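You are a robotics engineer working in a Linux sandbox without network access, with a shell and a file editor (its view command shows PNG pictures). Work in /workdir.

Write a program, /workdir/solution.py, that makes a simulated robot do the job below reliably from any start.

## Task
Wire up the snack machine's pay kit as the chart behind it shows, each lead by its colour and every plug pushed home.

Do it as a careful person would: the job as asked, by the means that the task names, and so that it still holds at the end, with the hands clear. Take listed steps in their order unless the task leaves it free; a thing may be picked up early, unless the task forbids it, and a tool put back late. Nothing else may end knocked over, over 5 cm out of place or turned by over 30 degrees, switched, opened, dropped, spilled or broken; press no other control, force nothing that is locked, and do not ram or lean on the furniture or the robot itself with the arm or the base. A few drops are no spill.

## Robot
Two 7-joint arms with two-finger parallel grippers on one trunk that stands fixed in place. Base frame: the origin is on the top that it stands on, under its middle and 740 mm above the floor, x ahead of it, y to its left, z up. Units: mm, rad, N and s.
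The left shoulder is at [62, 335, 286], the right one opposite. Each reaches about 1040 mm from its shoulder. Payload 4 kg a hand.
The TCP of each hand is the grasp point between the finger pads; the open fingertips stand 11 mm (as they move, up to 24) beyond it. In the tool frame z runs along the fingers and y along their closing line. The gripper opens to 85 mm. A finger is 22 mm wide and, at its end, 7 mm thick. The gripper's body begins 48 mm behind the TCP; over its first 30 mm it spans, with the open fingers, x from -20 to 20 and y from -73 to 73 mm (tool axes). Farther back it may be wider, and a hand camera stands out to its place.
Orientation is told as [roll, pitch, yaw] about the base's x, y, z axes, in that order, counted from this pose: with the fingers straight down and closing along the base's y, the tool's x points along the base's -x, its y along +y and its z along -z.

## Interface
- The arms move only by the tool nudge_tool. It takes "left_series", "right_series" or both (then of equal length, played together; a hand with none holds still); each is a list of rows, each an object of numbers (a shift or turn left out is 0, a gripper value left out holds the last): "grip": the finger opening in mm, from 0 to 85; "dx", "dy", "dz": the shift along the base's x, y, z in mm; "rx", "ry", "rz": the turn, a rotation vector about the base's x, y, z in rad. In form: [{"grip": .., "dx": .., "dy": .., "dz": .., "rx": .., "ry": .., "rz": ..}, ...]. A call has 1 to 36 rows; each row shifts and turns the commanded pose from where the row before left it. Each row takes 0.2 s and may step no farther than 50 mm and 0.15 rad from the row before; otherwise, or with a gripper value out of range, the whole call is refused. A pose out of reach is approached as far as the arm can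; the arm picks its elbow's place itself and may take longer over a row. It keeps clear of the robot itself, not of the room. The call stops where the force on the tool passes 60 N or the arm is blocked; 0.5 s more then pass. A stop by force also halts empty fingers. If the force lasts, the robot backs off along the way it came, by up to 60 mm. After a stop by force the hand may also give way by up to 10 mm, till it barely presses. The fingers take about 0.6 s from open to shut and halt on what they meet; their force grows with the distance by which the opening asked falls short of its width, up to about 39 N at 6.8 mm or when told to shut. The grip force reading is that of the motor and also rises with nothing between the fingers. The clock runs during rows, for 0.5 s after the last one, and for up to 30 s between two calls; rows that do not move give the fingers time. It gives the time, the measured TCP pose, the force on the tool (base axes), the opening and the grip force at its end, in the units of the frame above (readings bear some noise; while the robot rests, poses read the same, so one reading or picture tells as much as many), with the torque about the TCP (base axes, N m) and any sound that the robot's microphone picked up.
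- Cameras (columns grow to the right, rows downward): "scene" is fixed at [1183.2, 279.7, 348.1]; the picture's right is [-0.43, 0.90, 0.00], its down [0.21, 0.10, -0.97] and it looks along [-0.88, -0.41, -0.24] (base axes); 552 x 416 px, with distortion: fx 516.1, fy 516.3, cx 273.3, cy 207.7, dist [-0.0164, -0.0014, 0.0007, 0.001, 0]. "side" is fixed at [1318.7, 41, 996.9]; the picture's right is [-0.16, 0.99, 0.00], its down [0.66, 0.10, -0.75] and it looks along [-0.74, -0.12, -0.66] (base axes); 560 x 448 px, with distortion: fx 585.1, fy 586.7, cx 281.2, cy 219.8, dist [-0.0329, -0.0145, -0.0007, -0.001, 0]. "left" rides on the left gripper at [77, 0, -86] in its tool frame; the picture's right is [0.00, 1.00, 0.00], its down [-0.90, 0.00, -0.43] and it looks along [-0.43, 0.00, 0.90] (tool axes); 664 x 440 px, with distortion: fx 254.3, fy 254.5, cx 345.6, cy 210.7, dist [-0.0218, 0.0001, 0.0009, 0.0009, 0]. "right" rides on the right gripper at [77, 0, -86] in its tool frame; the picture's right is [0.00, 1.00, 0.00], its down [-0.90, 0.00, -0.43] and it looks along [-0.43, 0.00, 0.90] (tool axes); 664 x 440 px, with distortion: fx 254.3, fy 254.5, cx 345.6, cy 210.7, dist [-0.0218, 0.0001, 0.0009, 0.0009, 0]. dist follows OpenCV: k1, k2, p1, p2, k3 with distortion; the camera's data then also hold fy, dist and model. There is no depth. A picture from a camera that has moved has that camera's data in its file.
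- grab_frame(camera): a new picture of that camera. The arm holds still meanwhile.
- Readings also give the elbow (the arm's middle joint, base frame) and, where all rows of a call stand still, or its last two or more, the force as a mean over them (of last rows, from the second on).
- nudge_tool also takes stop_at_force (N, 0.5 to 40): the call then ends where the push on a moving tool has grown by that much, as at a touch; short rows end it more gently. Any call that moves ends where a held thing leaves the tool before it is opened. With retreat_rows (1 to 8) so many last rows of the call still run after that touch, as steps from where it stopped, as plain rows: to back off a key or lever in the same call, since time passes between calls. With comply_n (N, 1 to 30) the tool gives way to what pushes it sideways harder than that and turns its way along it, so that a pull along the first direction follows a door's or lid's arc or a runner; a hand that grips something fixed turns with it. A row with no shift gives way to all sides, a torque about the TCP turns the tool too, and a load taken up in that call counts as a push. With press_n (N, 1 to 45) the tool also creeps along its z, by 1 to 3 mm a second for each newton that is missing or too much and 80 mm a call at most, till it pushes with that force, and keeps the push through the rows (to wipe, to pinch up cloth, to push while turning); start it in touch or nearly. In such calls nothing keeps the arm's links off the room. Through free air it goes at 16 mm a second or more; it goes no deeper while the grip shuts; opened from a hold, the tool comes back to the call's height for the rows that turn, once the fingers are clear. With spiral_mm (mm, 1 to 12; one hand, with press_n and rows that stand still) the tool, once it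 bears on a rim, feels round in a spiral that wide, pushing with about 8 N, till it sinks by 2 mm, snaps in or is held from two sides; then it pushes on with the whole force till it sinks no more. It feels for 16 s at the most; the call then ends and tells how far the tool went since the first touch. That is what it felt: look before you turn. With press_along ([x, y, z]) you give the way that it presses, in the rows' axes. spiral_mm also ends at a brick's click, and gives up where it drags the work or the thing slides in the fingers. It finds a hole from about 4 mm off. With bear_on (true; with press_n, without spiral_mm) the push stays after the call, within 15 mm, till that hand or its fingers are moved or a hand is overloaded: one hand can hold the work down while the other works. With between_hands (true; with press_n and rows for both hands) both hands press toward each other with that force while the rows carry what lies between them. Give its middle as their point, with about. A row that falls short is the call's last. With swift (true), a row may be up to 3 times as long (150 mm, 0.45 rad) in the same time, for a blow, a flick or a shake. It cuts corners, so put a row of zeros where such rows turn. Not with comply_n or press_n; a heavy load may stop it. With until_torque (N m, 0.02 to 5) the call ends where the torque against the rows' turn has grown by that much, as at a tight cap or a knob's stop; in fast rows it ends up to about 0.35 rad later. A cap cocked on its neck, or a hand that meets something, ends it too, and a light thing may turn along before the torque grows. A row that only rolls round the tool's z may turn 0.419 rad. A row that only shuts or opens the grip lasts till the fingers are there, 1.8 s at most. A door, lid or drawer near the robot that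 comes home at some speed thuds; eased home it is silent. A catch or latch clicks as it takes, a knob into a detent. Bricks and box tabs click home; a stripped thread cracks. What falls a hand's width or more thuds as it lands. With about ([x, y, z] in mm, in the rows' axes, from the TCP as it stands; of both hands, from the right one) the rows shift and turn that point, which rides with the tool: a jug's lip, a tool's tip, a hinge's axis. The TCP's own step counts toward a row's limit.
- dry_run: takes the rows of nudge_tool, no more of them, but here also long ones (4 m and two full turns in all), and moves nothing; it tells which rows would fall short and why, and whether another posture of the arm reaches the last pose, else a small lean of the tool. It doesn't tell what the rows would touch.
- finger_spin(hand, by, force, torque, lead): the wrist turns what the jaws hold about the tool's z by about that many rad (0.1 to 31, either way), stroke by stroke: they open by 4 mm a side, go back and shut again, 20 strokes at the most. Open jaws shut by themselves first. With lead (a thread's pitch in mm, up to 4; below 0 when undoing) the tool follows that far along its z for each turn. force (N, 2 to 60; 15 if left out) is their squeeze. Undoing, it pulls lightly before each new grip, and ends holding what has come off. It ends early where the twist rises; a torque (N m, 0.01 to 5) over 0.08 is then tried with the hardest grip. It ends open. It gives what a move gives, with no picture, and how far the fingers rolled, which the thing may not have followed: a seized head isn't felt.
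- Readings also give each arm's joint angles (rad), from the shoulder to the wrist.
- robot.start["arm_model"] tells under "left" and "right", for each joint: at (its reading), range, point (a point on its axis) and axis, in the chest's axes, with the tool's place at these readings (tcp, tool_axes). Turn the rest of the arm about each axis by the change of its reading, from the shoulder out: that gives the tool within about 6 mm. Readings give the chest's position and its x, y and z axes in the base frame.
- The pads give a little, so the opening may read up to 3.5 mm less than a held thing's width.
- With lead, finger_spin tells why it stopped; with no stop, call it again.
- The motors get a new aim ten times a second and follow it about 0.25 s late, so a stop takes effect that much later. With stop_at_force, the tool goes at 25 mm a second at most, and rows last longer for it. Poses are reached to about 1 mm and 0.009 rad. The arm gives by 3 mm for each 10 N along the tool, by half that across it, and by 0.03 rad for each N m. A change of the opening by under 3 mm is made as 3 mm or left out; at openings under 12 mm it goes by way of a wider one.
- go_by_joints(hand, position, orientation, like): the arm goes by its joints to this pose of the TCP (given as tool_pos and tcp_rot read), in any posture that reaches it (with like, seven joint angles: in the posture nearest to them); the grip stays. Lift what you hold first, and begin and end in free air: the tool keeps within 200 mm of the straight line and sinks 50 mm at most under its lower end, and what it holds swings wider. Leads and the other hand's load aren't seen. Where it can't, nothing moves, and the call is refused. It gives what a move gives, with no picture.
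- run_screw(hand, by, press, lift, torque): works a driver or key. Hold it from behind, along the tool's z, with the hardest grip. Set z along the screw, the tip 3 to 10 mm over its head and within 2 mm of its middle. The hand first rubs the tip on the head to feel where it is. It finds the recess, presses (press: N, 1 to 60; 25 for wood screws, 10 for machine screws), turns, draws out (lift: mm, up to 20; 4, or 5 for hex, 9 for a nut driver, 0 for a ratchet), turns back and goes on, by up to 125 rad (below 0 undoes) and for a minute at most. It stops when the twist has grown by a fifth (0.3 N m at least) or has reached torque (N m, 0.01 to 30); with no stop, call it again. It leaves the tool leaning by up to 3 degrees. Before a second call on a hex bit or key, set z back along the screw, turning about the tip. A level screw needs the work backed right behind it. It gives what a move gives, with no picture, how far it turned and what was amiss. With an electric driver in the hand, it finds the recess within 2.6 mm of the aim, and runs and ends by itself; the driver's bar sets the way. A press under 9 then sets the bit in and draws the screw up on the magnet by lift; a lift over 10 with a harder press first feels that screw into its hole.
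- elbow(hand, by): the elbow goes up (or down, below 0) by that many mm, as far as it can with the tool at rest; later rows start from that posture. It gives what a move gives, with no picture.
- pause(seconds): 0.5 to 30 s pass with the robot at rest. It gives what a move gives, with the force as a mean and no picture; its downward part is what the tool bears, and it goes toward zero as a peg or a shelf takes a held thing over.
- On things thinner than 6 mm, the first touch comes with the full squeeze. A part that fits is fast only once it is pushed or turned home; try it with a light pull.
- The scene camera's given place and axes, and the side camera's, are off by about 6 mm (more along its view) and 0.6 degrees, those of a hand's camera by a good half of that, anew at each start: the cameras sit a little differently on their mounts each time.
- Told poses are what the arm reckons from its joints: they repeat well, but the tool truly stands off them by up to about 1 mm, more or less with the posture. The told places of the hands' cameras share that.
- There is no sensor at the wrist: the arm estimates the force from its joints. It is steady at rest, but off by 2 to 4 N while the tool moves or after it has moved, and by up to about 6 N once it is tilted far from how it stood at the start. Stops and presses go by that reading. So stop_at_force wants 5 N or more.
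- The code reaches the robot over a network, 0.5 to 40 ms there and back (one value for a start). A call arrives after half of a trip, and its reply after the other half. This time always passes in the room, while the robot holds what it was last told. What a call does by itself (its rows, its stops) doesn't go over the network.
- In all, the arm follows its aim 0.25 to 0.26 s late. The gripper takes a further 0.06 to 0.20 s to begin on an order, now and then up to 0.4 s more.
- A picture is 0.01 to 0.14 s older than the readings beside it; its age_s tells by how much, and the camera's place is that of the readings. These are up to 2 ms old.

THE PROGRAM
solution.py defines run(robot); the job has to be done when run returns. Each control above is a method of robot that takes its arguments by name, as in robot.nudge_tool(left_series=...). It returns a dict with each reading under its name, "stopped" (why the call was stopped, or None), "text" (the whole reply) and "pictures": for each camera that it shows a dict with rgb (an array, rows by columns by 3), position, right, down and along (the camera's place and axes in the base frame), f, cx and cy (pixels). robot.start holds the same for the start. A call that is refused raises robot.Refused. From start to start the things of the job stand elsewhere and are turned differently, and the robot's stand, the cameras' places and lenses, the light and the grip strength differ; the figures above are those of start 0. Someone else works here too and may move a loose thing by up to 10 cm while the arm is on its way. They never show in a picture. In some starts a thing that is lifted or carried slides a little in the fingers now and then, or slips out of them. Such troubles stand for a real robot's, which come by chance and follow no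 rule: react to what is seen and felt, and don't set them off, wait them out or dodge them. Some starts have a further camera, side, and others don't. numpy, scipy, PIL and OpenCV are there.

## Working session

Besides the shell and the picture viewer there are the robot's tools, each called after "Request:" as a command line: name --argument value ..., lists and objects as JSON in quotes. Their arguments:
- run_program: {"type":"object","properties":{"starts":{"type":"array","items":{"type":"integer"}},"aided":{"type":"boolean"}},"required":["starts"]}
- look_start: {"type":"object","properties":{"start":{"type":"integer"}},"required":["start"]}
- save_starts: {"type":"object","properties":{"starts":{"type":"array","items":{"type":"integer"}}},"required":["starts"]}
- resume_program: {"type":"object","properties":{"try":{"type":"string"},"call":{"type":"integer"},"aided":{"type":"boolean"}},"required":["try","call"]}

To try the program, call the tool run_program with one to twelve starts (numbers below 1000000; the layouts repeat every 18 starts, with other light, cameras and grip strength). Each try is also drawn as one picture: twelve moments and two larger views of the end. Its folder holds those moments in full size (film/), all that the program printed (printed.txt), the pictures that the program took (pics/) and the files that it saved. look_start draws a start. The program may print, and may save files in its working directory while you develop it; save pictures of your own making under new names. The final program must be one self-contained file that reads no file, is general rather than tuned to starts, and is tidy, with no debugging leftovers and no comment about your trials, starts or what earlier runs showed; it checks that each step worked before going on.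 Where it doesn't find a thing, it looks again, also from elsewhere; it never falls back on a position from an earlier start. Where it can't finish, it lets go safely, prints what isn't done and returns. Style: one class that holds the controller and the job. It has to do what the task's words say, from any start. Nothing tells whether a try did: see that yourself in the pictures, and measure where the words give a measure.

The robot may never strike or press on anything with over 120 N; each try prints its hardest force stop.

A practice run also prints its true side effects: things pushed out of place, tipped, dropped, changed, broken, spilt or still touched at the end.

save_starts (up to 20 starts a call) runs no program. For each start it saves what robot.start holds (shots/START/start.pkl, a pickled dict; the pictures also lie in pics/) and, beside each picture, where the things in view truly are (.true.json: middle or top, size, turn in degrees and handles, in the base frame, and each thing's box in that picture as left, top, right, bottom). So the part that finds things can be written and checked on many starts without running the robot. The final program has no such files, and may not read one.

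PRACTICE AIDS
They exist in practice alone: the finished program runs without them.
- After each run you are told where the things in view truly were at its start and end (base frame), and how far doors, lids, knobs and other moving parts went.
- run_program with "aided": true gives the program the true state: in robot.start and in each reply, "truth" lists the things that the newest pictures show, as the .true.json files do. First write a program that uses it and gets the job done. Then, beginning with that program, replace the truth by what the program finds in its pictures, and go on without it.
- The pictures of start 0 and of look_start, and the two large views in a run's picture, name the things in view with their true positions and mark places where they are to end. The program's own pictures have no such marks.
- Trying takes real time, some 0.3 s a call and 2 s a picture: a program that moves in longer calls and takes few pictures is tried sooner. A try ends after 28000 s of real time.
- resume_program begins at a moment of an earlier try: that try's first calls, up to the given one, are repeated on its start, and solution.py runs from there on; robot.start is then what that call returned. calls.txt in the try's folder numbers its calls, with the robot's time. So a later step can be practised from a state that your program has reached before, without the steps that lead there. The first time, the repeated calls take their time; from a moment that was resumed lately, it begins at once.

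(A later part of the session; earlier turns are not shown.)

```bash
cd /workdir && wc -l core.py && sed -n 1,420p core.py
```

```text
1186 core.py
"""Wires the snack machine's pay kit as its chart shows.

Poses are 4x4 matrices in the base frame (mm). The kit's frame has its origin on the table under
the middle of the controller's face, x along the row of boxes and y into their faces. A plug's
frame has its origin in the middle of its body and y along its tip.
"""
from collections import Counter

import cv2
import numpy as np
from scipy.optimize import linear_sum_assignment
from scipy.sparse.csgraph import dijkstra
from scipy.spatial.distance import cdist
from scipy.spatial.transform import Rotation

HANDS = ("right", "left")
OTHER = {"right": "left", "left": "right"}
COLOURS = ("red", "yellow", "green", "blue")

# Keypad, power unit, controller, coin checker, card reader: x from, x to, depth, height, shade.
BOXES = np.array([[-345, -275, 45, 140, .62], [-229, -151, 66, 85, .15], [-108, 108, 60, 95, .36],
                  [157, 223, 75, 150, .72], [272, 347, 36, 130, .14]])
CHART_Y, CHART_BACK, CHART_HALF_WIDTH, CHART_TOP = 141, 151, 212, 432
# The chart's rows: height of the coloured bar, x of the two sockets it joins, size of their holes, length of the lead.
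CHART_ROWS = ((310, (-190, -75), (6.5, 6.5), 430), (260, (-310, 75), (13, 9), 680),
              (211, (-25, 190), (13, 9), 430), (161, (25, 310), (13, 5), 680))
SOCKET_Z = 39.6

PLUG_HALF = np.array([8.43, 13.78, 7.34])
PLUG_ROUNDING = 1.86
PLUG_Z, CABLE_Z = 7.2, 3
PLUG_HOME_Y = -14.1
PLUG_TIP = 12
BOOT = ((-13.78, 4.7), (-27.8, 2.3))  # y and radius at both ends of the cable's boot

WIDE, NARROW = 85.0, 30.0  # finger openings for looking and for taking a plug
PAD_END, PAD_HALF_WIDTH = 23.7, 11.0
OPEN_RUBBER = 9.7, 11.0  # half width and end, in tool axes, of the dark face of an open finger
# Joint angles that hold an arm high and out to its own side.
PARKS = {"left": np.array([-0.55, 0.25, 0, 1.0, 0, 1.6, 0.8]), "right": np.array([-0.85, 0.5, 0, 0.65, 0, 1.6, -0.5])}
# The third joint swings the elbow; its angle is sought in these ever finer steps.
SWINGS = np.linspace(-1.2, 1.2, 9), np.linspace(-0.2, 0.2, 5), np.linspace(-0.06, 0.06, 5)
# Balls that cover an arm: place along it (shoulder 0, elbow 1, wrist 2, flange 3), offset along the
# elbow's axis, radius. The first ones make up the upper arm.
UPPER_ARM_BALLS = 19
ARM_BALLS = np.array([(0, -15, 47), (0, 15, 47), (.12, 0, 50), (.25, 0, 48), (.37, 0, 47), (.5, 0, 47)]
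                     + list(np.linspace((.56, 4, 44), (.692, 37.4, 44), 6)) + list(np.linspace((.74, 28, 42), (1, 20, 44), 7))
                     + [(along, -26, 43) for along in np.linspace(1, 1.4, 5)]
                     + [(1.52, -12, 42), (1.65, 0, 40), (1.77, 0, 44), (1.88, 0, 50), (2, 0, 56), (2.2, 0, 50)]
                     + [(along, 0, 39) for along in (2.4, 2.6, 2.8, 3)])
# Balls that cover a hand, mirrored in y: x, y, z in tool axes, radius, share of the opening in y.
HAND_BALLS = np.array([
    [-8, 3.5, 20.7, 3, .5], [8, 3.5, 20.7, 3, .5], [-6, 5, 10, 5, .5], [6, 5, 10, 5, .5],
    [-4, 7, -2, 7, .5], [4, 7, -2, 7, .5], [0, 10, -20, 14, .5], [0, 10, -44, 20, .5],
    [0, 22, -60, 20, 0], [0, 48, -60, 20, .1], [-12, 15, -74, 8, 0], [-24, 7, -96.5, 12.5, 0], [-16, 22, -96, 13, 0],
    [4, 18, -95, 28, 0], [0, 0, -115, 38, 0], [0, 0, -138, 39, 0],
    [-48, 10, -88, 5, 0], [-41, 10, -88, 5, 0], [-46, 8, -99, 7, 0], [-46, 8, -110, 7, 0],
    [80, 12, -95, 22, 0], [58, 24, -158, 26, 0]])
MAST_RADIUS, BASE_RADIUS = 30, 47
# Grips: lean of the tool and its turn about the vertical (degrees), how far the pads end behind the
# plug's middle and how high over the table.
PLUGGING_GRIPS = np.array([(3, 0, 8, 6), (5, 0, 6, 5.8), (7, 0, 4, 5.4), (10, 0, 8, 5), (13, 0, 8, 4.5),
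                           (13, 0, 4, 4.5), (16, 0, 4, 3.8), (20, 0, 4, 3)])
MOVING_GRIPS = np.array([(tilt, turn, back, 3) for tilt in range(-50, 60, 10) for turn in (0, 180) for back in (-2, 4, 9)])
CABLE_GRIPS = np.array([(tilt, turn, 0, 0.8) for tilt in range(-45, 50, 15) for turn in (-30, 0, 30, 150, 180, 210)])
LIFT = (0, 0, 60)
# Places tried for the hole (x, z), and the pushes at each: force, and how near to home it must bring the plug.
PROBES = ((0, 0), (0, 1.8), (0, -1.8), (1.8, 0), (-1.8, 0), (0, 3.6), (0, -3.6))
PUSHES = ((10, 7.7), (16, 6.5), (22, 5.5), (28, 0))
DROOP = 0.002  # how far the hand pitches under a push, in rad per N


def frame(x=0.0, y=0.0, z=0.0, yaw=0.0, pitch=0.0):
    """Pose, or array of poses, that is turned about z and then about its own x."""
    x, y, z, yaw, pitch = np.broadcast_arrays(x, y, z, yaw, pitch)
    c, s, cp, sp, zero = np.cos(yaw), np.sin(yaw), np.cos(pitch), np.sin(pitch), np.zeros(x.shape)
    cells = [c, -s * cp, s * sp, x, s, c * cp, -c * sp, y, zero, sp, cp, z, zero, zero, zero, zero + 1]
    return np.stack(cells, -1).reshape(x.shape + (4, 4))


def place(pose, points):
    return np.asarray(points) @ pose[..., :3, :3].swapaxes(-1, -2) + pose[..., None, :3, 3]


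def relative(origin, pose):
    return np.linalg.inv(origin) @ pose


def yaw_of(pose):
    return np.arctan2(pose[..., 1, 0], pose[..., 0, 0])


def apart(a, b):
    """Level distance between poses."""
    return np.linalg.norm((a - b)[..., :2, 3], axis=-1)


def lattice(*axes):
    return np.stack(np.meshgrid(*axes, indexing="ij"), -1).reshape(-1, len(axes)).astype(float)


def lying(rows):
    """Poses of plugs on the table, from their x, y and yaw."""
    return frame(rows[..., 0], rows[..., 1], PLUG_Z, rows[..., 2])


def tool_down(tilt):
    """Tool pointing down, with its camera on the -y side, and leant that way by tilt degrees."""
    axes = np.array([[0, -1, 0, 0], [-1, 0, 0, 0], [0, 0, -1, 0], [0, 0, 0, 1.0]])
    return frame(pitch=np.radians(tilt)) @ axes


def grasp_pose(tilt, turn, back, height):
    """The tool's pose in the frame of a plug that lies on the table."""
    rise = height - PLUG_Z + PAD_HALF_WIDTH * np.abs(np.sin(np.radians(tilt)))
    return frame(0, -back, rise, np.radians(turn)) @ tool_down(tilt) @ frame(z=-PAD_END)


def standoff(tilt):
    """How far from home a plug is held so that the camera sees the socket past it."""
    return 22 + 0.6 * tilt


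def lead_curve(start, end, length):
    """Level points along a lead that bows between plugs at these two poses."""
    t = np.linspace(0, 1, 100)[:, None]
    chord = start[:2, 3] + t * t * (3 - 2 * t) * (end - start)[:2, 3]
    bow = -3 * t * (1 - t) * ((1 - t) * start[:2, 1] + t * end[:2, 1])
    curves = chord + np.arange(20, 420, 20)[:, None, None] * bow
    return curves[np.abs(np.linalg.norm(np.diff(curves, axis=1), axis=2).sum(1) - length).argmin()]


def hindrance(upper, lower):
    """From 0 to 1: how surely one lead covers the plug of another, or will be hooked when that plug is carried."""
    if upper["colour"] == lower["colour"]:
        return 0
    body, tail, way = (cdist(upper["lead"], lower[part]).min() for part in ("body", "tail", "way"))
    return 1 if max(tail, way) < 7 else np.interp(body, [22, 42], [1, 0])


def foreign(leads, colour):
    return np.concatenate([points for name, points in leads.items() if name != colour] + [np.zeros((1, 3))])


def covered(plug, leads):
    """Whether another lead runs over the plug, or arches so near to it that the fingers would catch it."""
    x, y, z = place(np.linalg.inv(plug["pose"]), foreign(leads, plug["colour"])).T
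    return ((np.abs(y + 4) < 20) & (np.abs(x) < np.where(z > 3, 19, 6))).sum() > 4


def rows_of(offset, turn, count):
    return [dict(zip(("dx", "dy", "dz", "rx", "ry", "rz"), (np.r_[offset, turn] / count).tolist()))] * count


def turn_between(pose, goal):
    return Rotation.from_matrix(goal[..., :3, :3] @ pose[..., :3, :3].swapaxes(-1, -2)).as_rotvec()


def project(picture, points):
    axes = np.array([picture["right"], picture["down"], picture["along"]])
    seen = (points - picture["position"]) @ axes.T
    depth = np.maximum(seen[..., 2], 1e-3)
    x, y = seen[..., 0] / depth, seen[..., 1] / depth
    k1, k2, p1, p2, k3 = picture.get("dist", np.zeros(5))
    r2 = x * x + y * y
    gain = 1 + r2 * (k1 + r2 * (k2 + r2 * k3))
    column = picture["cx"] + picture["f"] * (x * gain + 2 * p1 * x * y + p2 * (r2 + 2 * x * x))
    row = picture["cy"] + picture.get("fy", picture["f"]) * (y * gain + 2 * p2 * x * y + p1 * (r2 + 2 * y * y))
    return np.where((r2 < 3)[..., None], np.stack([column, row], -1), -99).astype(np.float32)


def sample(image, pixels):
    """Values of a float image at rows of pixels; NaN outside it."""
    return cv2.remap(image, pixels.astype(np.float32), None, cv2.INTER_LINEAR, borderValue=(np.nan,) * 4)


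def balanced(rgb):
    """The picture scaled so that the table, which makes up most of its bright part, is a set grey."""
    pixels = rgb[::4, ::4].reshape(-1, 3)
    brightness = pixels.min(1)
    table = np.median(pixels[brightness >= np.percentile(brightness, 70)], 0)
    return (rgb * (190 / np.maximum(table, 1))).astype(np.float32)


def tint(rgb, colour):
    red, green, blue = np.moveaxis(rgb, -1, 0)
    return {"red": red - np.maximum(green, blue), "yellow": np.minimum(red, green) - blue,
            "green": green - np.maximum(red, blue), "blue": blue - np.maximum(red, green)}[colour]


def coloured(rgb, colour):
    return tint(rgb, colour) > 0.27 * rgb.max(-1) + 6


def climb(score, start, span, rounds=4, steps=5):
    """Coarse-to-fine grid search for the parameters with the highest score."""
    best, grid = np.asarray(start, float), lattice(*[np.linspace(-1, 1, steps)] * len(start)) * span
    for _ in range(rounds):
        values = score(best + grid)
        best, grid = best + grid[values.argmax()], grid * 0.45
    return best, values.max()


def likeness(values, expected):
    """Correlation of each row of samples with a pattern, lowered by the share that is not in view."""
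    values, expected = np.atleast_3d(values), expected.reshape(1, len(expected), -1)
    known = ~np.isnan(values)
    count = known.sum(1, keepdims=True) + 1e-6
    a, b = (np.where(known, v - np.where(known, v, 0).sum(1, keepdims=True) / count, 0) for v in (values, expected))
    correlation = (a * b).sum((1, 2)) / np.sqrt((a * a).sum((1, 2)) * (b * b).sum((1, 2)) + 1e-9)
    return correlation * np.sqrt(known.mean((1, 2)))


def edge_contrast(image, pixels, normals, width=1.0):
    """How much higher the image is just inside each outline point than just outside."""
    steps = [sample(image, pixels - d * normals) - sample(image, pixels + d * normals) for d in (0.6 * width, 1.6 * width)]
    return np.nan_to_num(np.mean(steps, 0))


def plug_outline(picture, pose):
    """Points of a plug (in its frame) that draw its silhouette, and their outward normals in the picture."""
    a, b = lattice(*[np.linspace(0, np.pi / 2, 3)] * 2).T
    corner = PLUG_HALF - PLUG_ROUNDING + PLUG_ROUNDING * np.c_[np.cos(a) * np.cos(b), np.sin(a) * np.cos(b), np.sin(b)]
    body = (lattice(*[(-1, 1)] * 3)[:, None] * corner).reshape(-1, 3)
    ring = np.linspace(0, 2 * np.pi, 12, endpoint=False)
    boot = np.concatenate([np.c_[radius * np.cos(ring), 0 * ring + y, radius * np.sin(ring)] for y, radius in BOOT])
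    hulls = []
    for part in (body, boot):
        pixels = project(picture, place(pose, part))
        order = cv2.convexHull(pixels, returnPoints=False).ravel()
        hulls.append((part[order], pixels[order]))
    spacing = max(cv2.arcLength(hulls[0][1], True), 1) / 60
    points, normals = [], []
    for (corners, pixels), (_, other) in zip(hulls, hulls[::-1]):
        sides, steps = np.roll(pixels, -1, 0) - pixels, np.roll(corners, -1, 0) - corners
        ends = np.r_[0, np.cumsum(np.linalg.norm(sides, axis=1))]
        for along in np.arange(spacing / 2, ends[-1], spacing):
            i = np.searchsorted(ends, along) - 1
            length = ends[i + 1] - ends[i]
            share = (along - ends[i]) / length
            point = corners[i] + share * steps[i]
            if point[1] > BOOT[1][0] + 1 and cv2.pointPolygonTest(other, (pixels[i] + share * sides[i]).tolist(), True) < -1:
                points.append(point)
                normals.append([sides[i, 1] / length, -sides[i, 0] / length])
    return np.reshape(points, (-1, 3)), np.reshape(normals, (-1, 2))


def fit_plug(picture, image, poses, start, span, rounds=4):
    """Fits a plug's silhouette to a tint image. `poses` turns rows of parameters into plug poses.

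    Gives the parameters and the share of the outline that lies on an edge of the colour.
    """
    for width, shrink in ((1.5, 1), (1.0, 0.3))[:1 + (rounds > 2)]:
        points, normals = plug_outline(picture, poses(np.atleast_2d(start))[0])
        if len(points) < 20:
            return start, 0.0

        def contrast(rows):
            return edge_contrast(image, project(picture, place(poses(rows), points)), normals, width)
        start, _ = climb(lambda rows: contrast(rows).mean(1), start, shrink * np.asarray(span), rounds)
    inside = sample(image, project(picture, place(poses(start[None]), PLUG_HALF * lattice(*[(-.5, .5)] * 3))))
    level = max(np.nan_to_num(inside).mean(), 15)
    return start, np.clip(contrast(start[None]) / (0.5 * level), -1, 1).mean()


def kit_pattern():
    """Points on the boxes, the table before them and the chart, with their shade and colourfulness."""
    table, xs, bars = 0.75, np.linspace(-62, 62, 7), np.array([row[0] for row in CHART_ROWS])
    parts = [(lattice(xs, [CHART_Y], bars), 0.4, 0.6), (lattice(xs, [CHART_Y], bars - 17), table, 0),
             (lattice(np.linspace(-200, 200, 9), [CHART_Y], [135, 420]), table, 0)]
    for x0, x1, depth, height, shade in BOXES:
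        xs = np.linspace(x0 + 7, x1 - 7, max(4, int((x1 - x0) / 25)))
        parts += [(lattice(xs, [0], np.linspace(7, height - 7, 4)), shade, 0),
                  (lattice(xs, [8, depth - 8], [height]), shade, 0), (lattice(xs, [-14, -40], [0]), table, 0)]
    looks = [np.tile([np.log(shade + 0.03), 2 * colour], (len(points), 1)) for points, shade, colour in parts]
    return np.concatenate([part[0] for part in parts]), np.concatenate(looks)


def fit_kit(pictures):
    """The kit's x, y and yaw that suit the pictures best, and how well."""
    points, expected = kit_pattern()
    looks = [np.dstack([np.log(rgb.mean(2) + 0.03), 2 * np.ptp(rgb, axis=2) / (rgb.max(2) + 0.15)])
             for rgb in (picture["rgb"] / 255 for picture in pictures)]

    def scorer(blur):
        images = [cv2.GaussianBlur(look, (0, 0), blur * picture["f"] / 500) for look, picture in zip(looks, pictures)]

        def score(rows):
            poses = frame(rows[:, 0], rows[:, 1], 0, rows[:, 2])
            return np.mean([(((picture["position"] - poses[:, :3, 3]) * poses[:, :3, 1]).sum(1) < 0)
                            * likeness(sample(image, project(picture, place(poses, points))), expected)
                            for picture, image in zip(pictures, images)], 0)
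        return score
    rows = lattice(np.arange(100, 701, 25), np.arange(-400, 401, 25), np.radians(np.arange(0, 360, 7.5)))
    scores = np.concatenate(list(map(scorer(5), np.array_split(rows, 12))))
    score = scorer(2)
    return max((climb(score, row, [20, 20, 0.08]) for row in rows[np.argsort(-scores)[:8]]), key=lambda fit: fit[1])


def fit_socket(picture, kit, socket, span):
    """How far a socket lies from its place in the kit, along x and y, and how well it matches."""
    width, height = socket["hole"]
    points = lattice(np.arange(-9, 9.1, 0.5), [0], np.arange(-7, 7.1, 0.5))
    x, _, z = np.abs(points.T)
    outside = np.hypot(x, z) - width / 2 if width == height else np.maximum(x - width / 2, z - height / 2)
    points, outside = points[outside < 2.3], outside[outside < 2.3]
    rim, hole = 0.5, 0.1
    expected = (rim - hole) * np.tanh(2 * outside) + (socket["shade"] - rim) * np.tanh(2 * (outside - 1))
    image = picture["rgb"].min(2)

    def score(rows):
        poses = kit @ frame(socket["x"] + rows[:, 0], rows[:, 1], SOCKET_Z)
        return likeness(sample(image, project(picture, place(poses, points))), expected)
    rough, _ = climb(score, [0, 0], [span, span], rounds=1, steps=min(3 * span + 1, 55))
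    return climb(score, rough, [0.8, 0.8], rounds=3)


class Wiring:
    """Drives both arms and does the job. A step that does not work raises RuntimeError."""

    def __init__(self, robot):
        self.robot = robot
        self.reading = robot.start
        self.random = np.random.default_rng(0)
        self.arms = {hand: self.arm_model(hand) for hand in HANDS}
        self.camera_shift = {hand: np.zeros(3) for hand in HANDS}
        # Until the kit is found, all the room that it could take up counts as solid.
        self.kit = frame()
        self.blocks = np.array([[[220, -900, 0], [1000, 900, CHART_TOP]]], float)
        self.sockets, self.seated = [], set()
        self.loose, self.leads = [], {}
        self.held = None  # pose of the held plug in the tool's frame
        self.heard, self.failures, self.remedies = Counter(), Counter(), {}

    # ------------------------------------------------------------------ kinematics

    def arm_model(self, hand):
        told, chest = self.robot.start["arm_model"][hand], np.array(self.robot.start["chest position"])
        points, axes = np.array(told["point"]) + chest, np.array(told["axis"])
        axes /= np.linalg.norm(axes, axis=1, keepdims=True)
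        twists = np.zeros((7, 4, 4))
        twists[:, :3, :3], twists[:, :3, 3] = np.cross(np.eye(3), axes[:, None]), np.cross(points, axes)
        tool = frame(*(np.array(told["tcp"]) + chest))
        tool[:3, :3] = np.transpose(told["tool_axes"])
        return {"at": np.array(told["at"]), "range": np.array(told["range"]), "points": points,
                "axes": axes, "twists": twists, "tool": tool}

    def forward(self, hand, joints):
        """Tool pose, and a point on each joint's axis and its direction, for rows of joint angles."""
        arm = self.arms[hand]
        angles = (joints - arm["at"])[..., None, None]
        links = np.eye(4) + np.sin(angles) * arm["twists"] + (1 - np.cos(angles)) * (arm["twists"] @ arm["twists"])
        for i in range(1, 7):
            links[..., i, :, :] = links[..., i - 1, :, :] @ links[..., i, :, :]
        points = place(links, arm["points"][:, None])[..., 0, :]
        return links[..., 6, :, :] @ arm["tool"], points, (links[..., :3, :3] @ arm["axes"][..., None])[..., 0]

    def inverse(self, hand, poses, joints, keep_swing=False, rounds=14):
        """Joint angles near the given ones that reach the poses, and whether they do so within their ranges."""
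        for _ in range(rounds):
            tool, points, axes = self.forward(hand, joints)
            error = np.c_[(poses - tool)[:, :3, 3] / 300, turn_between(tool, poses)]
            rates = np.concatenate([np.cross(axes, tool[:, None, :3, 3] - points) / 300, axes], -1)
            rates[:, 2] *= not keep_swing
            step = (rates @ np.linalg.solve(rates.swapaxes(1, 2) @ rates + 1e-3 * np.eye(6), error[..., None]))[..., 0]
            joints = joints + step * np.minimum(1, 0.5 / (np.abs(step).max(1, keepdims=True) + 1e-9))
        joints = (joints + np.pi) % (2 * np.pi) - np.pi
        low, high = self.arms[hand]["range"].T
        return joints, (np.abs(error).max(1) < 2e-3) & ((joints > low + 0.08) & (joints < high - 0.08)).all(1)

    def postures(self, hand, poses, swings):
        """Elbow-up joint angles that reach the poses with the given swings, and whether they do."""
        arm = self.arms[hand]
        out = place(poses, [[0, 0, -310]])[:, 0] - arm["points"][1]
        joints = np.tile([0, 0.6, 0, 1.4, 0, 1.1, 0], (len(poses), 1))
        joints[:, 2] = swings
        joints[:, 0] = np.arctan2(out[:, 1], out[:, 0]) * arm["axes"][0, 2] + 0.5 * joints[:, 2]
        tool, _, axes = self.forward(hand, joints)
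        joints[:, 6] = ((yaw_of(poses) - yaw_of(tool) + np.pi) % (2 * np.pi) - np.pi) * np.sign(axes[:, 6, 2])
        return self.inverse(hand, poses, joints, keep_swing=True)

    # ------------------------------------------------------------------ clearance

    def arm_balls(self, hand, points, axes):
        along, offset, radii = ARM_BALLS.T
        weights = np.maximum(0, 1 - np.abs(along[:, None] - np.arange(4)))
        side = axes[..., 3:4, :] * (1 if hand == "left" else -1)
        return weights @ points[..., [1, 3, 5, 6], :] + offset[:, None] * side, radii

    def hand_balls(self, tool, opening):
        local = HAND_BALLS[:, :3] + np.outer(HAND_BALLS[:, 4], [0, opening, 0])
        return place(tool, np.r_[local, local * [1, -1, 1]]), np.tile(HAND_BALLS[:, 3], 2)

    def kit_distance(self, points):
        local = place(np.linalg.inv(self.kit), points)[..., None, :]
        outside = np.maximum(self.blocks[:, 0] - local, local - self.blocks[:, 1])
        return (np.linalg.norm(np.maximum(outside, 0), axis=-1) + np.minimum(outside.max(-1), 0)).min(-1)

    def room_gap(self, centres, radii):
        """Distance of sets of balls from the kit and the robot's mast."""
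        mast = np.hypot(centres[..., 0], centres[..., 1]) - MAST_RADIUS
        return (np.minimum(self.kit_distance(centres), mast) - radii).min(-1)

    @staticmethod
    def table_gap(centres, radii):
        return (centres[..., 2] - radii).min(-1)

    @staticmethod
    def ball_gap(centres, radii, others, other_radii):
        squares = ((centres ** 2).sum(-1)[..., None] + (others ** 2).sum(-1)[..., None, :]
                   - 2 * centres @ others.swapaxes(-1, -2))
        return (np.sqrt(np.abs(squares)) - radii[:, None] - other_radii).min((-1, -2))

    def clearance(self, hand, joints, idle, opening, held=None):
        """Gaps that the arm's links and its hand keep, with the other arm at the joint angles `idle`."""
        other = OTHER[hand]
        idle_tool, *idle_joints = self.forward(other, idle)
        bases = [(np.linspace(arm["points"][0] * [1, 1, 0], arm["points"][0] + [0, 0, 90], 8), np.full(8, BASE_RADIUS))
                 for arm in (self.arms[other], self.arms[hand])]
        parts = [self.arm_balls(other, *idle_joints), self.hand_balls(idle_tool, WIDE)] + bases
```

```bash
cd /workdir && sed -n 420,800p core.py
```

```text
        parts = [self.arm_balls(other, *idle_joints), self.hand_balls(idle_tool, WIDE)] + bases
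        body, body_radii = (np.concatenate(part) for part in zip(*parts))
        tool, points, axes = self.forward(hand, joints)
        (links, link_radii), (parts, radii) = self.arm_balls(hand, points, axes), self.hand_balls(tool, opening)
        upper = UPPER_ARM_BALLS
        arm_gap = np.min([self.room_gap(links, link_radii), self.table_gap(links, link_radii),
                          self.ball_gap(links[:, upper:], link_radii[upper:], body, body_radii),
                          self.ball_gap(links[:, :upper], link_radii[:upper], body[:-8], body_radii[:-8]),
                          self.ball_gap(parts, radii, body, body_radii),
                          self.ball_gap(parts, radii, links[:, :upper], link_radii[:upper])], 0)
        hand_gap = np.minimum(self.room_gap(parts, radii), self.table_gap(parts, radii) - SOCKET_Z)
        if held is not None:
            hand_gap = np.minimum(hand_gap, self.room_gap(place(tool @ held, [[0, -6, 0], [0, 6, 0], [0, 18, 0]]), 9))
        return arm_gap, hand_gap

    def reach(self, hand, stages, opening=NARROW):
        """How much room the arm has on each of several ways of its tool, and its best posture at their ends.

        `stages` holds the ways' first poses, their second poses and so on. Where there is too little room it is -inf.
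        """
        balls = self.hand_balls(np.array(stages), opening)
        hand_gap = self.room_gap(*balls).min(0)
        wrist = np.linalg.norm(place(stages[0], [[0, 0, -310]])[:, 0] - self.arms[hand]["points"][1], axis=1)
        merit = np.where((wrist < 740) & (hand_gap > 1.5) & (self.table_gap(*balls).min(0) > 0.5), 0, -np.inf)
        swing, best = np.zeros(len(merit)), np.zeros((len(merit), 7))
        for steps in SWINGS:
            ways = np.flatnonzero(merit > -30)
            if not len(ways):
                break
            rows, swings = np.repeat(ways, len(steps)), (swing[ways, None] + steps).ravel()
            joints, reached = self.postures(hand, stages[0][rows], swings)
            room = 40
            for stage in stages:
                joints, still = self.inverse(hand, stage[rows], joints, rounds=4)
                gap, _ = self.clearance(hand, joints, PARKS[OTHER[hand]], opening)
                reached &= still
                # A straight elbow or wrist counts as a lack of room, too.
                room = np.minimum(room, np.min([gap, 50 * joints[:, 3] - 6, 50 * np.abs(joints[:, 5]) - 5], 0))
            room = np.where(reached, room, -np.inf)
            chosen = (room - 2 * np.abs(swings)).reshape(len(ways), -1).argmax(1) + len(steps) * np.arange(len(ways))
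            merit[ways], swing[ways], best[ways] = room[chosen], swings[chosen], joints[chosen]
        return np.where(merit > 4, np.minimum(merit, 4 * hand_gap) - 3 * np.abs(swing), -np.inf), best

    def route(self, hand, start, goal, idle, opening, held):
        """Joint angles to pass, in straight lines, on a free way to the goal; none if no way is found."""
        def gaps(joints):
            return np.array(self.clearance(hand, joints, idle, opening, held))

        def free(a, b, margin):
            line = np.linspace(a, b, 3 + int(np.abs(b - a)[:6].max() / 0.03 + np.abs(b - a)[6] / 0.1))
            from_ends = np.abs(line[:, None] - [start, goal])[..., :6].max(-1)
            return (gaps(line) >= np.minimum((end_gaps[:, None] - 1 + margin * from_ends).min(-1), margin)).all()

        end_gaps = gaps(np.array([start, goal]))
        if free(start, goal, 15):
            return [goal]
        for count, margin in ((40, 15), (120, 10), (250, 5)):
            shares = np.clip(self.random.uniform(-0.3, 1.3, (count, 1)), 0, 1)
            seeds = start + shares * (goal - start)
            shifts = self.random.normal(size=(count, 3)) * self.random.uniform(0.2, 1, (count, 1))
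            shifts *= [60, 60, 110] if held is not None else [130, 130, 250]
            poses = frame(*shifts[:, :2].T, np.abs(shifts[:, 2])) @ self.forward(hand, seeds)[0]
            seeds[:, 2] += self.random.normal(0, 0.15, count)
            stops, reached = self.inverse(hand, poses, seeds)
            nodes = np.r_[[start, goal], stops[reached & (gaps(stops).min(0) > margin)]]
            marks = np.c_[nodes * [2, 2, 1, 1.5, 1, 1, 0.3], self.forward(hand, nodes)[0][:, :3, 3] / (300 if held is None else 40)]
            cost = cdist(marks, marks) + 0.1
            for _ in range(300):
                distance, following = dijkstra(cost, indices=1, return_predecessors=True)
                if np.isinf(distance[0]):
                    break
                path = [0]
                while path[-1] != 1:
                    path.append(following[path[-1]])
                blocked = [(a, b) for a, b in zip(path, path[1:]) if not free(nodes[a], nodes[b], margin)]
                if not blocked:
                    return list(nodes[path[1:]])
                for a, b in blocked:
                    cost[a, b] = cost[b, a] = np.inf
        return []

    # ------------------------------------------------------------------ motion

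    def joints(self, hand):
        return np.array(self.reading[hand + "_joint angles"])

    def opening(self, hand):
        return self.reading[hand + "_gripper_width"]

    def force(self, hand):
        return np.array(self.reading[hand + "_contact_force"])

    def tool(self, hand):
        pose = frame(*self.reading[hand + "_tool_pos"])
        pose[:3, :3] = Rotation.from_euler("xyz", self.reading[hand + "_tcp_rot"]).as_matrix() * [-1, 1, -1]
        return pose

    def command(self, control, **arguments):
        try:
            self.reading = control(**arguments)
        except self.robot.Refused as refusal:
            raise RuntimeError(f"a move was refused: {refusal}") from None
        self.heard.update({sound: str(self.reading.get("heard")).count(sound) for sound in ("snap", "pop")})

    def expect_free(self, hand):
        if self.reading["stopped"] or "leant on" in self.reading["text"]:
            raise RuntimeError(f"the {hand} arm met something: {self.reading['stopped'] or 'with a link'}")

    def nudge(self, hand, rows, **options):
        self.command(self.robot.nudge_tool, **{hand + "_series": rows}, **options)

    def grip(self, hand, opening):
        if abs(self.opening(hand) - opening) > 3:
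            self.nudge(hand, [{"grip": opening}, {}])

    def shift(self, hand, offset, turn=(0, 0, 0), **options):
        count = 1 + int(max(np.linalg.norm(offset) / 25, np.linalg.norm(turn) / 0.1))
        self.nudge(hand, rows_of(offset, turn, count) + [{}], **options)

    def move(self, hand, goal, within=None, **options):
        """Moves the tool in a straight line; with `within`, corrects till it is that near to the goal."""
        for _ in range(3):
            tool = self.tool(hand)
            self.shift(hand, (goal - tool)[:3, 3], turn_between(tool, goal), **options)
            self.expect_free(hand)
            if within is None or np.linalg.norm((goal - self.tool(hand))[:3, 3]) < within:
                break

    def swing(self, hand, joints):
        """One step in joint space; where the robot declines it, the tool is led along the same way."""
        pose = self.forward(hand, joints)[0]
        angles = Rotation.from_matrix(pose[:3, :3] * [-1, 1, -1]).as_euler("xyz")
        try:
            self.command(self.robot.go_by_joints, hand=hand, position=pose[:3, 3].tolist(),
                         orientation=angles.tolist(), like=joints.tolist())
        except RuntimeError:
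            for stop in self.forward(hand, np.linspace(self.joints(hand), joints, 5)[1:])[0]:
                self.move(hand, stop, stop_at_force=20)
        self.expect_free(hand)

    def travel(self, hand, goal):
        """Takes the arm to the given joint angles, clear of the kit and of the robot."""
        start, idle = self.joints(hand), self.joints(OTHER[hand])
        if np.abs(goal - start).max() < 0.1:
            return
        stops = self.route(hand, start, goal, idle, self.opening(hand), self.held)
        if not stops:
            raise RuntimeError(f"there is no free way for the {hand} arm")
        for stop in stops:
            count = 1 + int((np.abs(stop - start) / [.7, .7, .9, .7, 1.2, 1.2, 2]).max())
            for joints in np.linspace(start, stop, count + 1)[1:]:
                self.swing(hand, joints)
            # The elbow falls behind on a long way, which matters where it has little room.
            tight = self.clearance(hand, stop[None], idle, self.opening(hand))[0] < 50
            if tight and np.abs(self.joints(hand) - stop).max() > 0.02:
                self.swing(hand, stop)
            start = stop

    def take_turn(self, hand):
        """Gets the other arm out of the way."""
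        self.travel(OTHER[hand], PARKS[OTHER[hand]])

    # ------------------------------------------------------------------ seeing

    def look(self, camera):
        picture = dict(self.robot.grab_frame(camera=camera)["pictures"][camera])
        picture["rgb"] = balanced(picture["rgb"])
        picture["position"] = np.array(picture["position"])
        if camera in HANDS:
            picture["position"] += self.tool(camera)[:3, :3] @ self.camera_shift[camera]
        return picture

    def look_at(self, hand, point, yaw, distance, tilt=5):
        """A picture of a point, taken as nearly from the given side and distance as the arm can."""
        changes = lattice([0, -.3, .3, -.6, .6], [0, -10, 10, -20], [1, 1.15, .85, 1.4])
        lens = frame(-77 + 0.43 * distance * changes[:, 2], 0, 86 - 0.9 * distance * changes[:, 2])
        poses = frame(*point, yaw + changes[:, 0]) @ tool_down(tilt + changes[:, 1]) @ lens
        merit, joints = self.reach(hand, [poses], WIDE)
        merit[self.room_gap(*self.hand_balls(poses, WIDE)) < 25] = -np.inf
        merit -= np.abs(changes - [0, 0, 1]) @ [25, 0.5, 50]
        if np.isinf(merit.max()):
            return None
        self.take_turn(hand)
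        self.travel(hand, joints[merit.argmax()])
        self.grip(hand, WIDE)
        return self.look(hand)

    def look_at_kit(self, hand, x, y, z=0, turn=0, distance=310, tilt=5):
        return self.look_at(hand, place(self.kit, [[x, y, z]])[0], yaw_of(self.kit) + turn, distance, tilt)

    def set_kit(self, x, y, yaw, doubt=0):
        self.kit = frame(x, y, 0, yaw)
        blocks = [[[x0, 0, 0], [x1, depth, height]] for x0, x1, depth, height, _ in BOXES]
        blocks.append([[-CHART_HALF_WIDTH, CHART_Y, 0], [CHART_HALF_WIDTH, CHART_BACK, CHART_TOP]])
        self.blocks = np.array(blocks) + doubt * np.array([[-1, -1, 0], [1, 1, 0]])

    def home(self, socket):
        """Pose of a plug that is home in the socket."""
        return self.kit @ frame(self.sockets[socket]["x"], PLUG_HOME_Y, SOCKET_Z)

    def find_kit(self):
        """Finds the kit roughly with the fixed cameras, then with a hand's; gives the pictures that showed it."""
        pictures = [self.look(camera) for camera in self.robot.start["pictures"] if camera not in HANDS]
        self.set_kit(*fit_kit(pictures)[0], doubt=70)
        for x, y, turn, distance in ((0, 0, 0, 420), (-150, 0, -0.4, 500), (0, -150, 0.4, 500), (0, -250, 0, 550)):
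            picture = self.look_at_kit("right", x, y, 60, turn, distance, tilt=20)
            if picture is not None:
                found, quality = fit_kit([picture])
                if quality > 0.6:
                    self.set_kit(*found, doubt=15)
                    return pictures + [picture]
        raise RuntimeError("the kit was not found")

    def read_chart(self, pictures):
        """Gives each socket the colour of the bar in its row of the chart."""
        votes = np.zeros((len(CHART_ROWS), len(COLOURS)))
        for picture in pictures:
            for row, (height, *_) in enumerate(CHART_ROWS):
                points = place(self.kit, lattice(np.linspace(-50, 50, 11), [CHART_Y], height + np.arange(-20, 21)))
                rgb = np.nan_to_num(sample(picture["rgb"], project(picture, points).reshape(11, -1, 2)))
                votes[row] += [np.median(tint(rgb, colour).max(1).clip(0)) for colour in COLOURS]
        rows, columns = linear_sum_assignment(votes, maximize=True)
        if votes[rows, columns].min() < 15:
            raise RuntimeError("the chart could not be read")
        self.sockets = [{"x": x, "hole": hole, "length": length, "colour": COLOURS[column],
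                         "shade": BOXES[BOXES[:, 0] < x][-1, 4]}
                        for (_, xs, hole, length), column in zip(CHART_ROWS, columns) for x in xs]

    def find_sockets(self):
        """Sets the kit's pose exactly by its sockets, each seen from close by and from straight before it."""
        nominal, seen = [], []
        for hand, x, tilt in (("right", 0, 25), ("right", -160, 25), ("left", 310, 10), ("left", 190, 10),
                              ("right", 130, 25), ("right", -260, 25)):
            picture = self.look_at_kit(hand, x, 0, SOCKET_Z, distance=210, tilt=tilt)
            for socket in self.sockets if picture is not None else []:
                offset, quality = fit_socket(picture, self.kit, socket, 24)
                if quality > 0.7 and abs(socket["x"] - x) < 90:
                    nominal.append(socket["x"])
                    seen.append(offset)
            if len(set(nominal)) >= 4 and np.ptp(nominal) > 350:
                xs, (along, across) = np.array(nominal), np.transpose(seen)
                slope = np.median([(across[i] - across[j]) / (xs[i] - xs[j])
                                   for i, j in np.argwhere(xs[:, None] - xs > 200)])
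                exact = self.kit @ frame(np.median(along), np.median(across - slope * xs), 0, slope)
                self.set_kit(*exact[:2, 3], yaw_of(exact))
                return
        raise RuntimeError("the sockets were not found")

    def fit_camera(self, hand, picture):
        """Where the camera sits off its told place, by the edges of the open pads, and the share of them seen."""
        y, (half, end) = self.opening(hand) / 2, OPEN_RUBBER
        edges = np.array([[[-half, y, -22], [-half, y, end - 4]], [[3 - half, y, end], [half - 3, y, end]],
                          [[half, y + 0.7, end], [half, y + 1.5, end]]])
        edges, tool = np.r_[edges, edges * [1, -1, 1]], self.tool(hand)
        ends = project(picture, place(tool, edges))
        normals = (ends[:, 1] - ends[:, 0])[:, ::-1] * [1, -1]
        outward = ends[:, 0] - project(picture, place(tool, np.repeat([[0, y, 0], [0, -y, 0]], 3, 0)))
        normals *= (np.sign((normals * outward).sum(1)) / np.linalg.norm(normals, axis=1))[:, None]
        points = np.linspace(edges[:, 0], edges[:, 1], 12, axis=1).reshape(-1, 3)
        darkness = -picture["rgb"].max(2)

        def contrast(rows, width):
            pixels = project(picture, place(tool, points - rows[:, None]))
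            return edge_contrast(darkness, pixels, np.repeat(normals, 12, 0), width)
        shift, _ = climb(lambda rows: contrast(rows, 2).mean(1), np.zeros(3), [12] * 3, rounds=2, steps=17)
        shift, _ = climb(lambda rows: contrast(rows, 1).mean(1), shift, [1.5] * 3)
        return shift, (contrast(shift[None], 1) > 25).mean()

    def calibrate(self, hand):
        """Measures the place of the hand's camera while it sees its fingers against the bare table."""
        side = 1 if hand == "left" else -1
        for x, y, turn in ((130, -110, 1.3), (60, -130, 0.9), (200, -160, 1.5), (0, -200, 0)):
            picture = self.look_at_kit(hand, side * x, y, turn=side * turn, distance=210, tilt=0)
            if picture is not None:
                shift, clear = self.fit_camera(hand, picture)
                if clear > 0.9:
                    self.camera_shift[hand] += shift
                    return
        raise RuntimeError(f"the {hand} camera does not see its fingers clearly")

    def find_leads(self, pictures):
        """Points on the lead of each colour. Near a socket that holds it, a lead arches over the table."""
        leads = {}
        for colour in COLOURS:
            spots = place(self.kit, lattice(np.arange(-450, 450, 2), np.arange(-380, 0, 2), [CABLE_Z]))
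            for socket in self.seated.intersection(self.sockets_for(colour)):
                way = np.linalg.norm((spots - self.home(socket)[:3, 3])[:, :2], axis=1)
                spots[:, 2] = np.maximum(spots[:, 2], np.interp(way, [45, 160], [SOCKET_Z, CABLE_Z]))
            views = [sample(picture["rgb"], project(picture, spots.reshape(450, -1, 3))) for picture in pictures]
            leads[colour] = spots[coloured(np.nan_to_num(views), colour).any(0).ravel()]
        return leads

    def find_plugs(self, picture, colours=COLOURS):
        """Loose plugs in a picture, with their colour, pose and the quality of the sighting."""
        spots = place(self.kit, lattice(np.arange(-480, 480, 1.5), np.arange(-420, 60, 1.5), [PLUG_Z])).reshape(640, -1, 3)
        view = np.nan_to_num(sample(picture["rgb"], project(picture, spots)))
        taken = [project(picture, self.home(socket)[:3, 3]) for socket in self.seated]
        plugs = []
        for colour in colours:
            depth = cv2.distanceTransform(coloured(view, colour).astype(np.uint8), cv2.DIST_L2, 5) * 1.5
            count, labels = cv2.connectedComponents((depth > 5.5).astype(np.uint8))
            image = tint(picture["rgb"], colour)
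            for blob in (labels == label for label in range(1, count)):
                centre = np.average(spots[blob], 0, depth[blob] - 5)
                sight = picture["position"] - centre
                distance = np.linalg.norm(sight)
                hidden = self.kit_distance(centre + np.linspace(0, 0.8, 60)[:, None] * sight).min() < 0
                seated = any(np.linalg.norm(project(picture, centre) - pixel) < 12 * picture["f"] / distance
                             for pixel in taken)
                if hidden or seated or not 6 < blob.sum() < 700:
                    continue
                fits = [fit_plug(picture, image, lying, [*centre[:2], yaw], [3, 3, 0.15], rounds=1)
                        for yaw in np.linspace(-np.pi, np.pi, 16, endpoint=False)]
                fits = [fit_plug(picture, image, lying, found, [2, 2, 0.15])
                        for found, _ in sorted(fits, key=lambda fit: -fit[1])[:3]]
                found, quality = max(fits, key=lambda fit: fit[1])
                if quality > 0.6:
                    plugs.append({"colour": colour, "pose": lying(found), "quality": quality - distance / 2000})
        return plugs

    def trace_cable(self, plug):
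        """Poses, like those of a plug, every 20 mm along the first part of its cable."""
        points = np.r_[place(plug["pose"], [[0, BOOT[1][0], 0]]), self.leads[plug["colour"]][::2]][:, :2]
        steps = cdist(points, points)
        distance, previous = dijkstra(np.where(steps < 35, steps ** 1.5, 0), indices=0, return_predecessors=True)
        path = [np.where(np.isfinite(distance), distance, 0).argmax()]
        while path[-1] != 0:
            path.append(previous[path[-1]])
        path = points[path[::-1]]
        along = np.r_[0, np.cumsum(np.linalg.norm(np.diff(path, axis=0), axis=1))]
        x, y = (np.interp(np.arange(10, min(along[-1] - 30, 230), 10), along, values) for values in path.T)
        return frame(x[1:-1], y[1:-1], PLUG_Z, np.arctan2(x[2:] - x[:-2], y[:-2] - y[2:]))[::2]

    def sockets_for(self, colour):
        return [i for i, socket in enumerate(self.sockets) if socket["colour"] == colour]

    def pair_up(self, sightings):
        """The best sightings of loose plugs, each with its socket and the pose of its lead's other end."""
        loose = []
        for colour in COLOURS:
            sockets, plugs = self.sockets_for(colour), []
            free = [socket for socket in sockets if socket not in self.seated]
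            for plug in sorted(sightings, key=lambda plug: -plug["quality"]):
                if plug["colour"] == colour and all(apart(plug["pose"], other["pose"]) > 22 for other in plugs):
                    plugs.append(plug)
            plugs = plugs[:len(free)]
            ways = np.reshape([apart(plug["pose"], self.home(i)) for plug in plugs for i in free], (len(plugs), len(free)))
            taken = {free[j]: plugs[i] for i, j in zip(*linear_sum_assignment(ways ** 2))}
            for socket, other in (sockets, sockets[::-1]):
                if socket in taken:
                    loose.append(dict(taken[socket], socket=socket, partner=taken[other]["pose"] if other in taken else self.home(other)))
        return loose

    def survey(self, anew=False):
        """Looks over the table, from more places if need be, till every loose plug has been seen."""
        views = [("right", -170, -70, 0), ("right", 170, -70, 0), ("right", 0, -200, 0), ("left", 250, -100, 0.3),
                 ("right", -300, -60, 0.6), ("right", 0, -40, -0.7), ("right", -300, -220, 0), ("right", 250, -220, 0)]
        pictures, sightings = [], []
        for i in self.random.permutation(len(views)) if anew else range(len(views)):
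            hand, x, y, turn = views[i]
            picture = self.look_at_kit(hand, x, y, turn=turn)
            if picture is not None:
                pictures.append(picture)
                sightings += self.find_plugs(picture)
                if len(self.pair_up(sightings)) + len(self.seated) == len(self.sockets):
                    break
        if not pictures:
            raise RuntimeError("no hand can look at the table")
        self.loose, self.leads = self.pair_up(sightings), self.find_leads(pictures)

    def check_seated(self):
        """Looks at every socket from close by and notes which hold a plug that is home."""
        sightings = {}
        for hand, x in (("right", -130), ("right", 130), ("left", 250), ("right", -280), ("right", 0)):
            if all(sightings.get(i, (0, 0))[0] > 0.75 for i in self.seated) and len(sightings):
                break
            picture = self.look_at_kit(hand, x, -15, SOCKET_Z, distance=230, tilt=10)
            for i, socket in enumerate(self.sockets if picture is not None else []):
                (_, gap), quality = fit_plug(picture, tint(picture["rgb"], socket["colour"]),
                                             lambda rows: self.home(i) @ frame(rows[:, 0], -rows[:, 1]), [0, 1], [3, 4])
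                sightings[i] = max(sightings.get(i, (0, 0)), (quality, gap))
```

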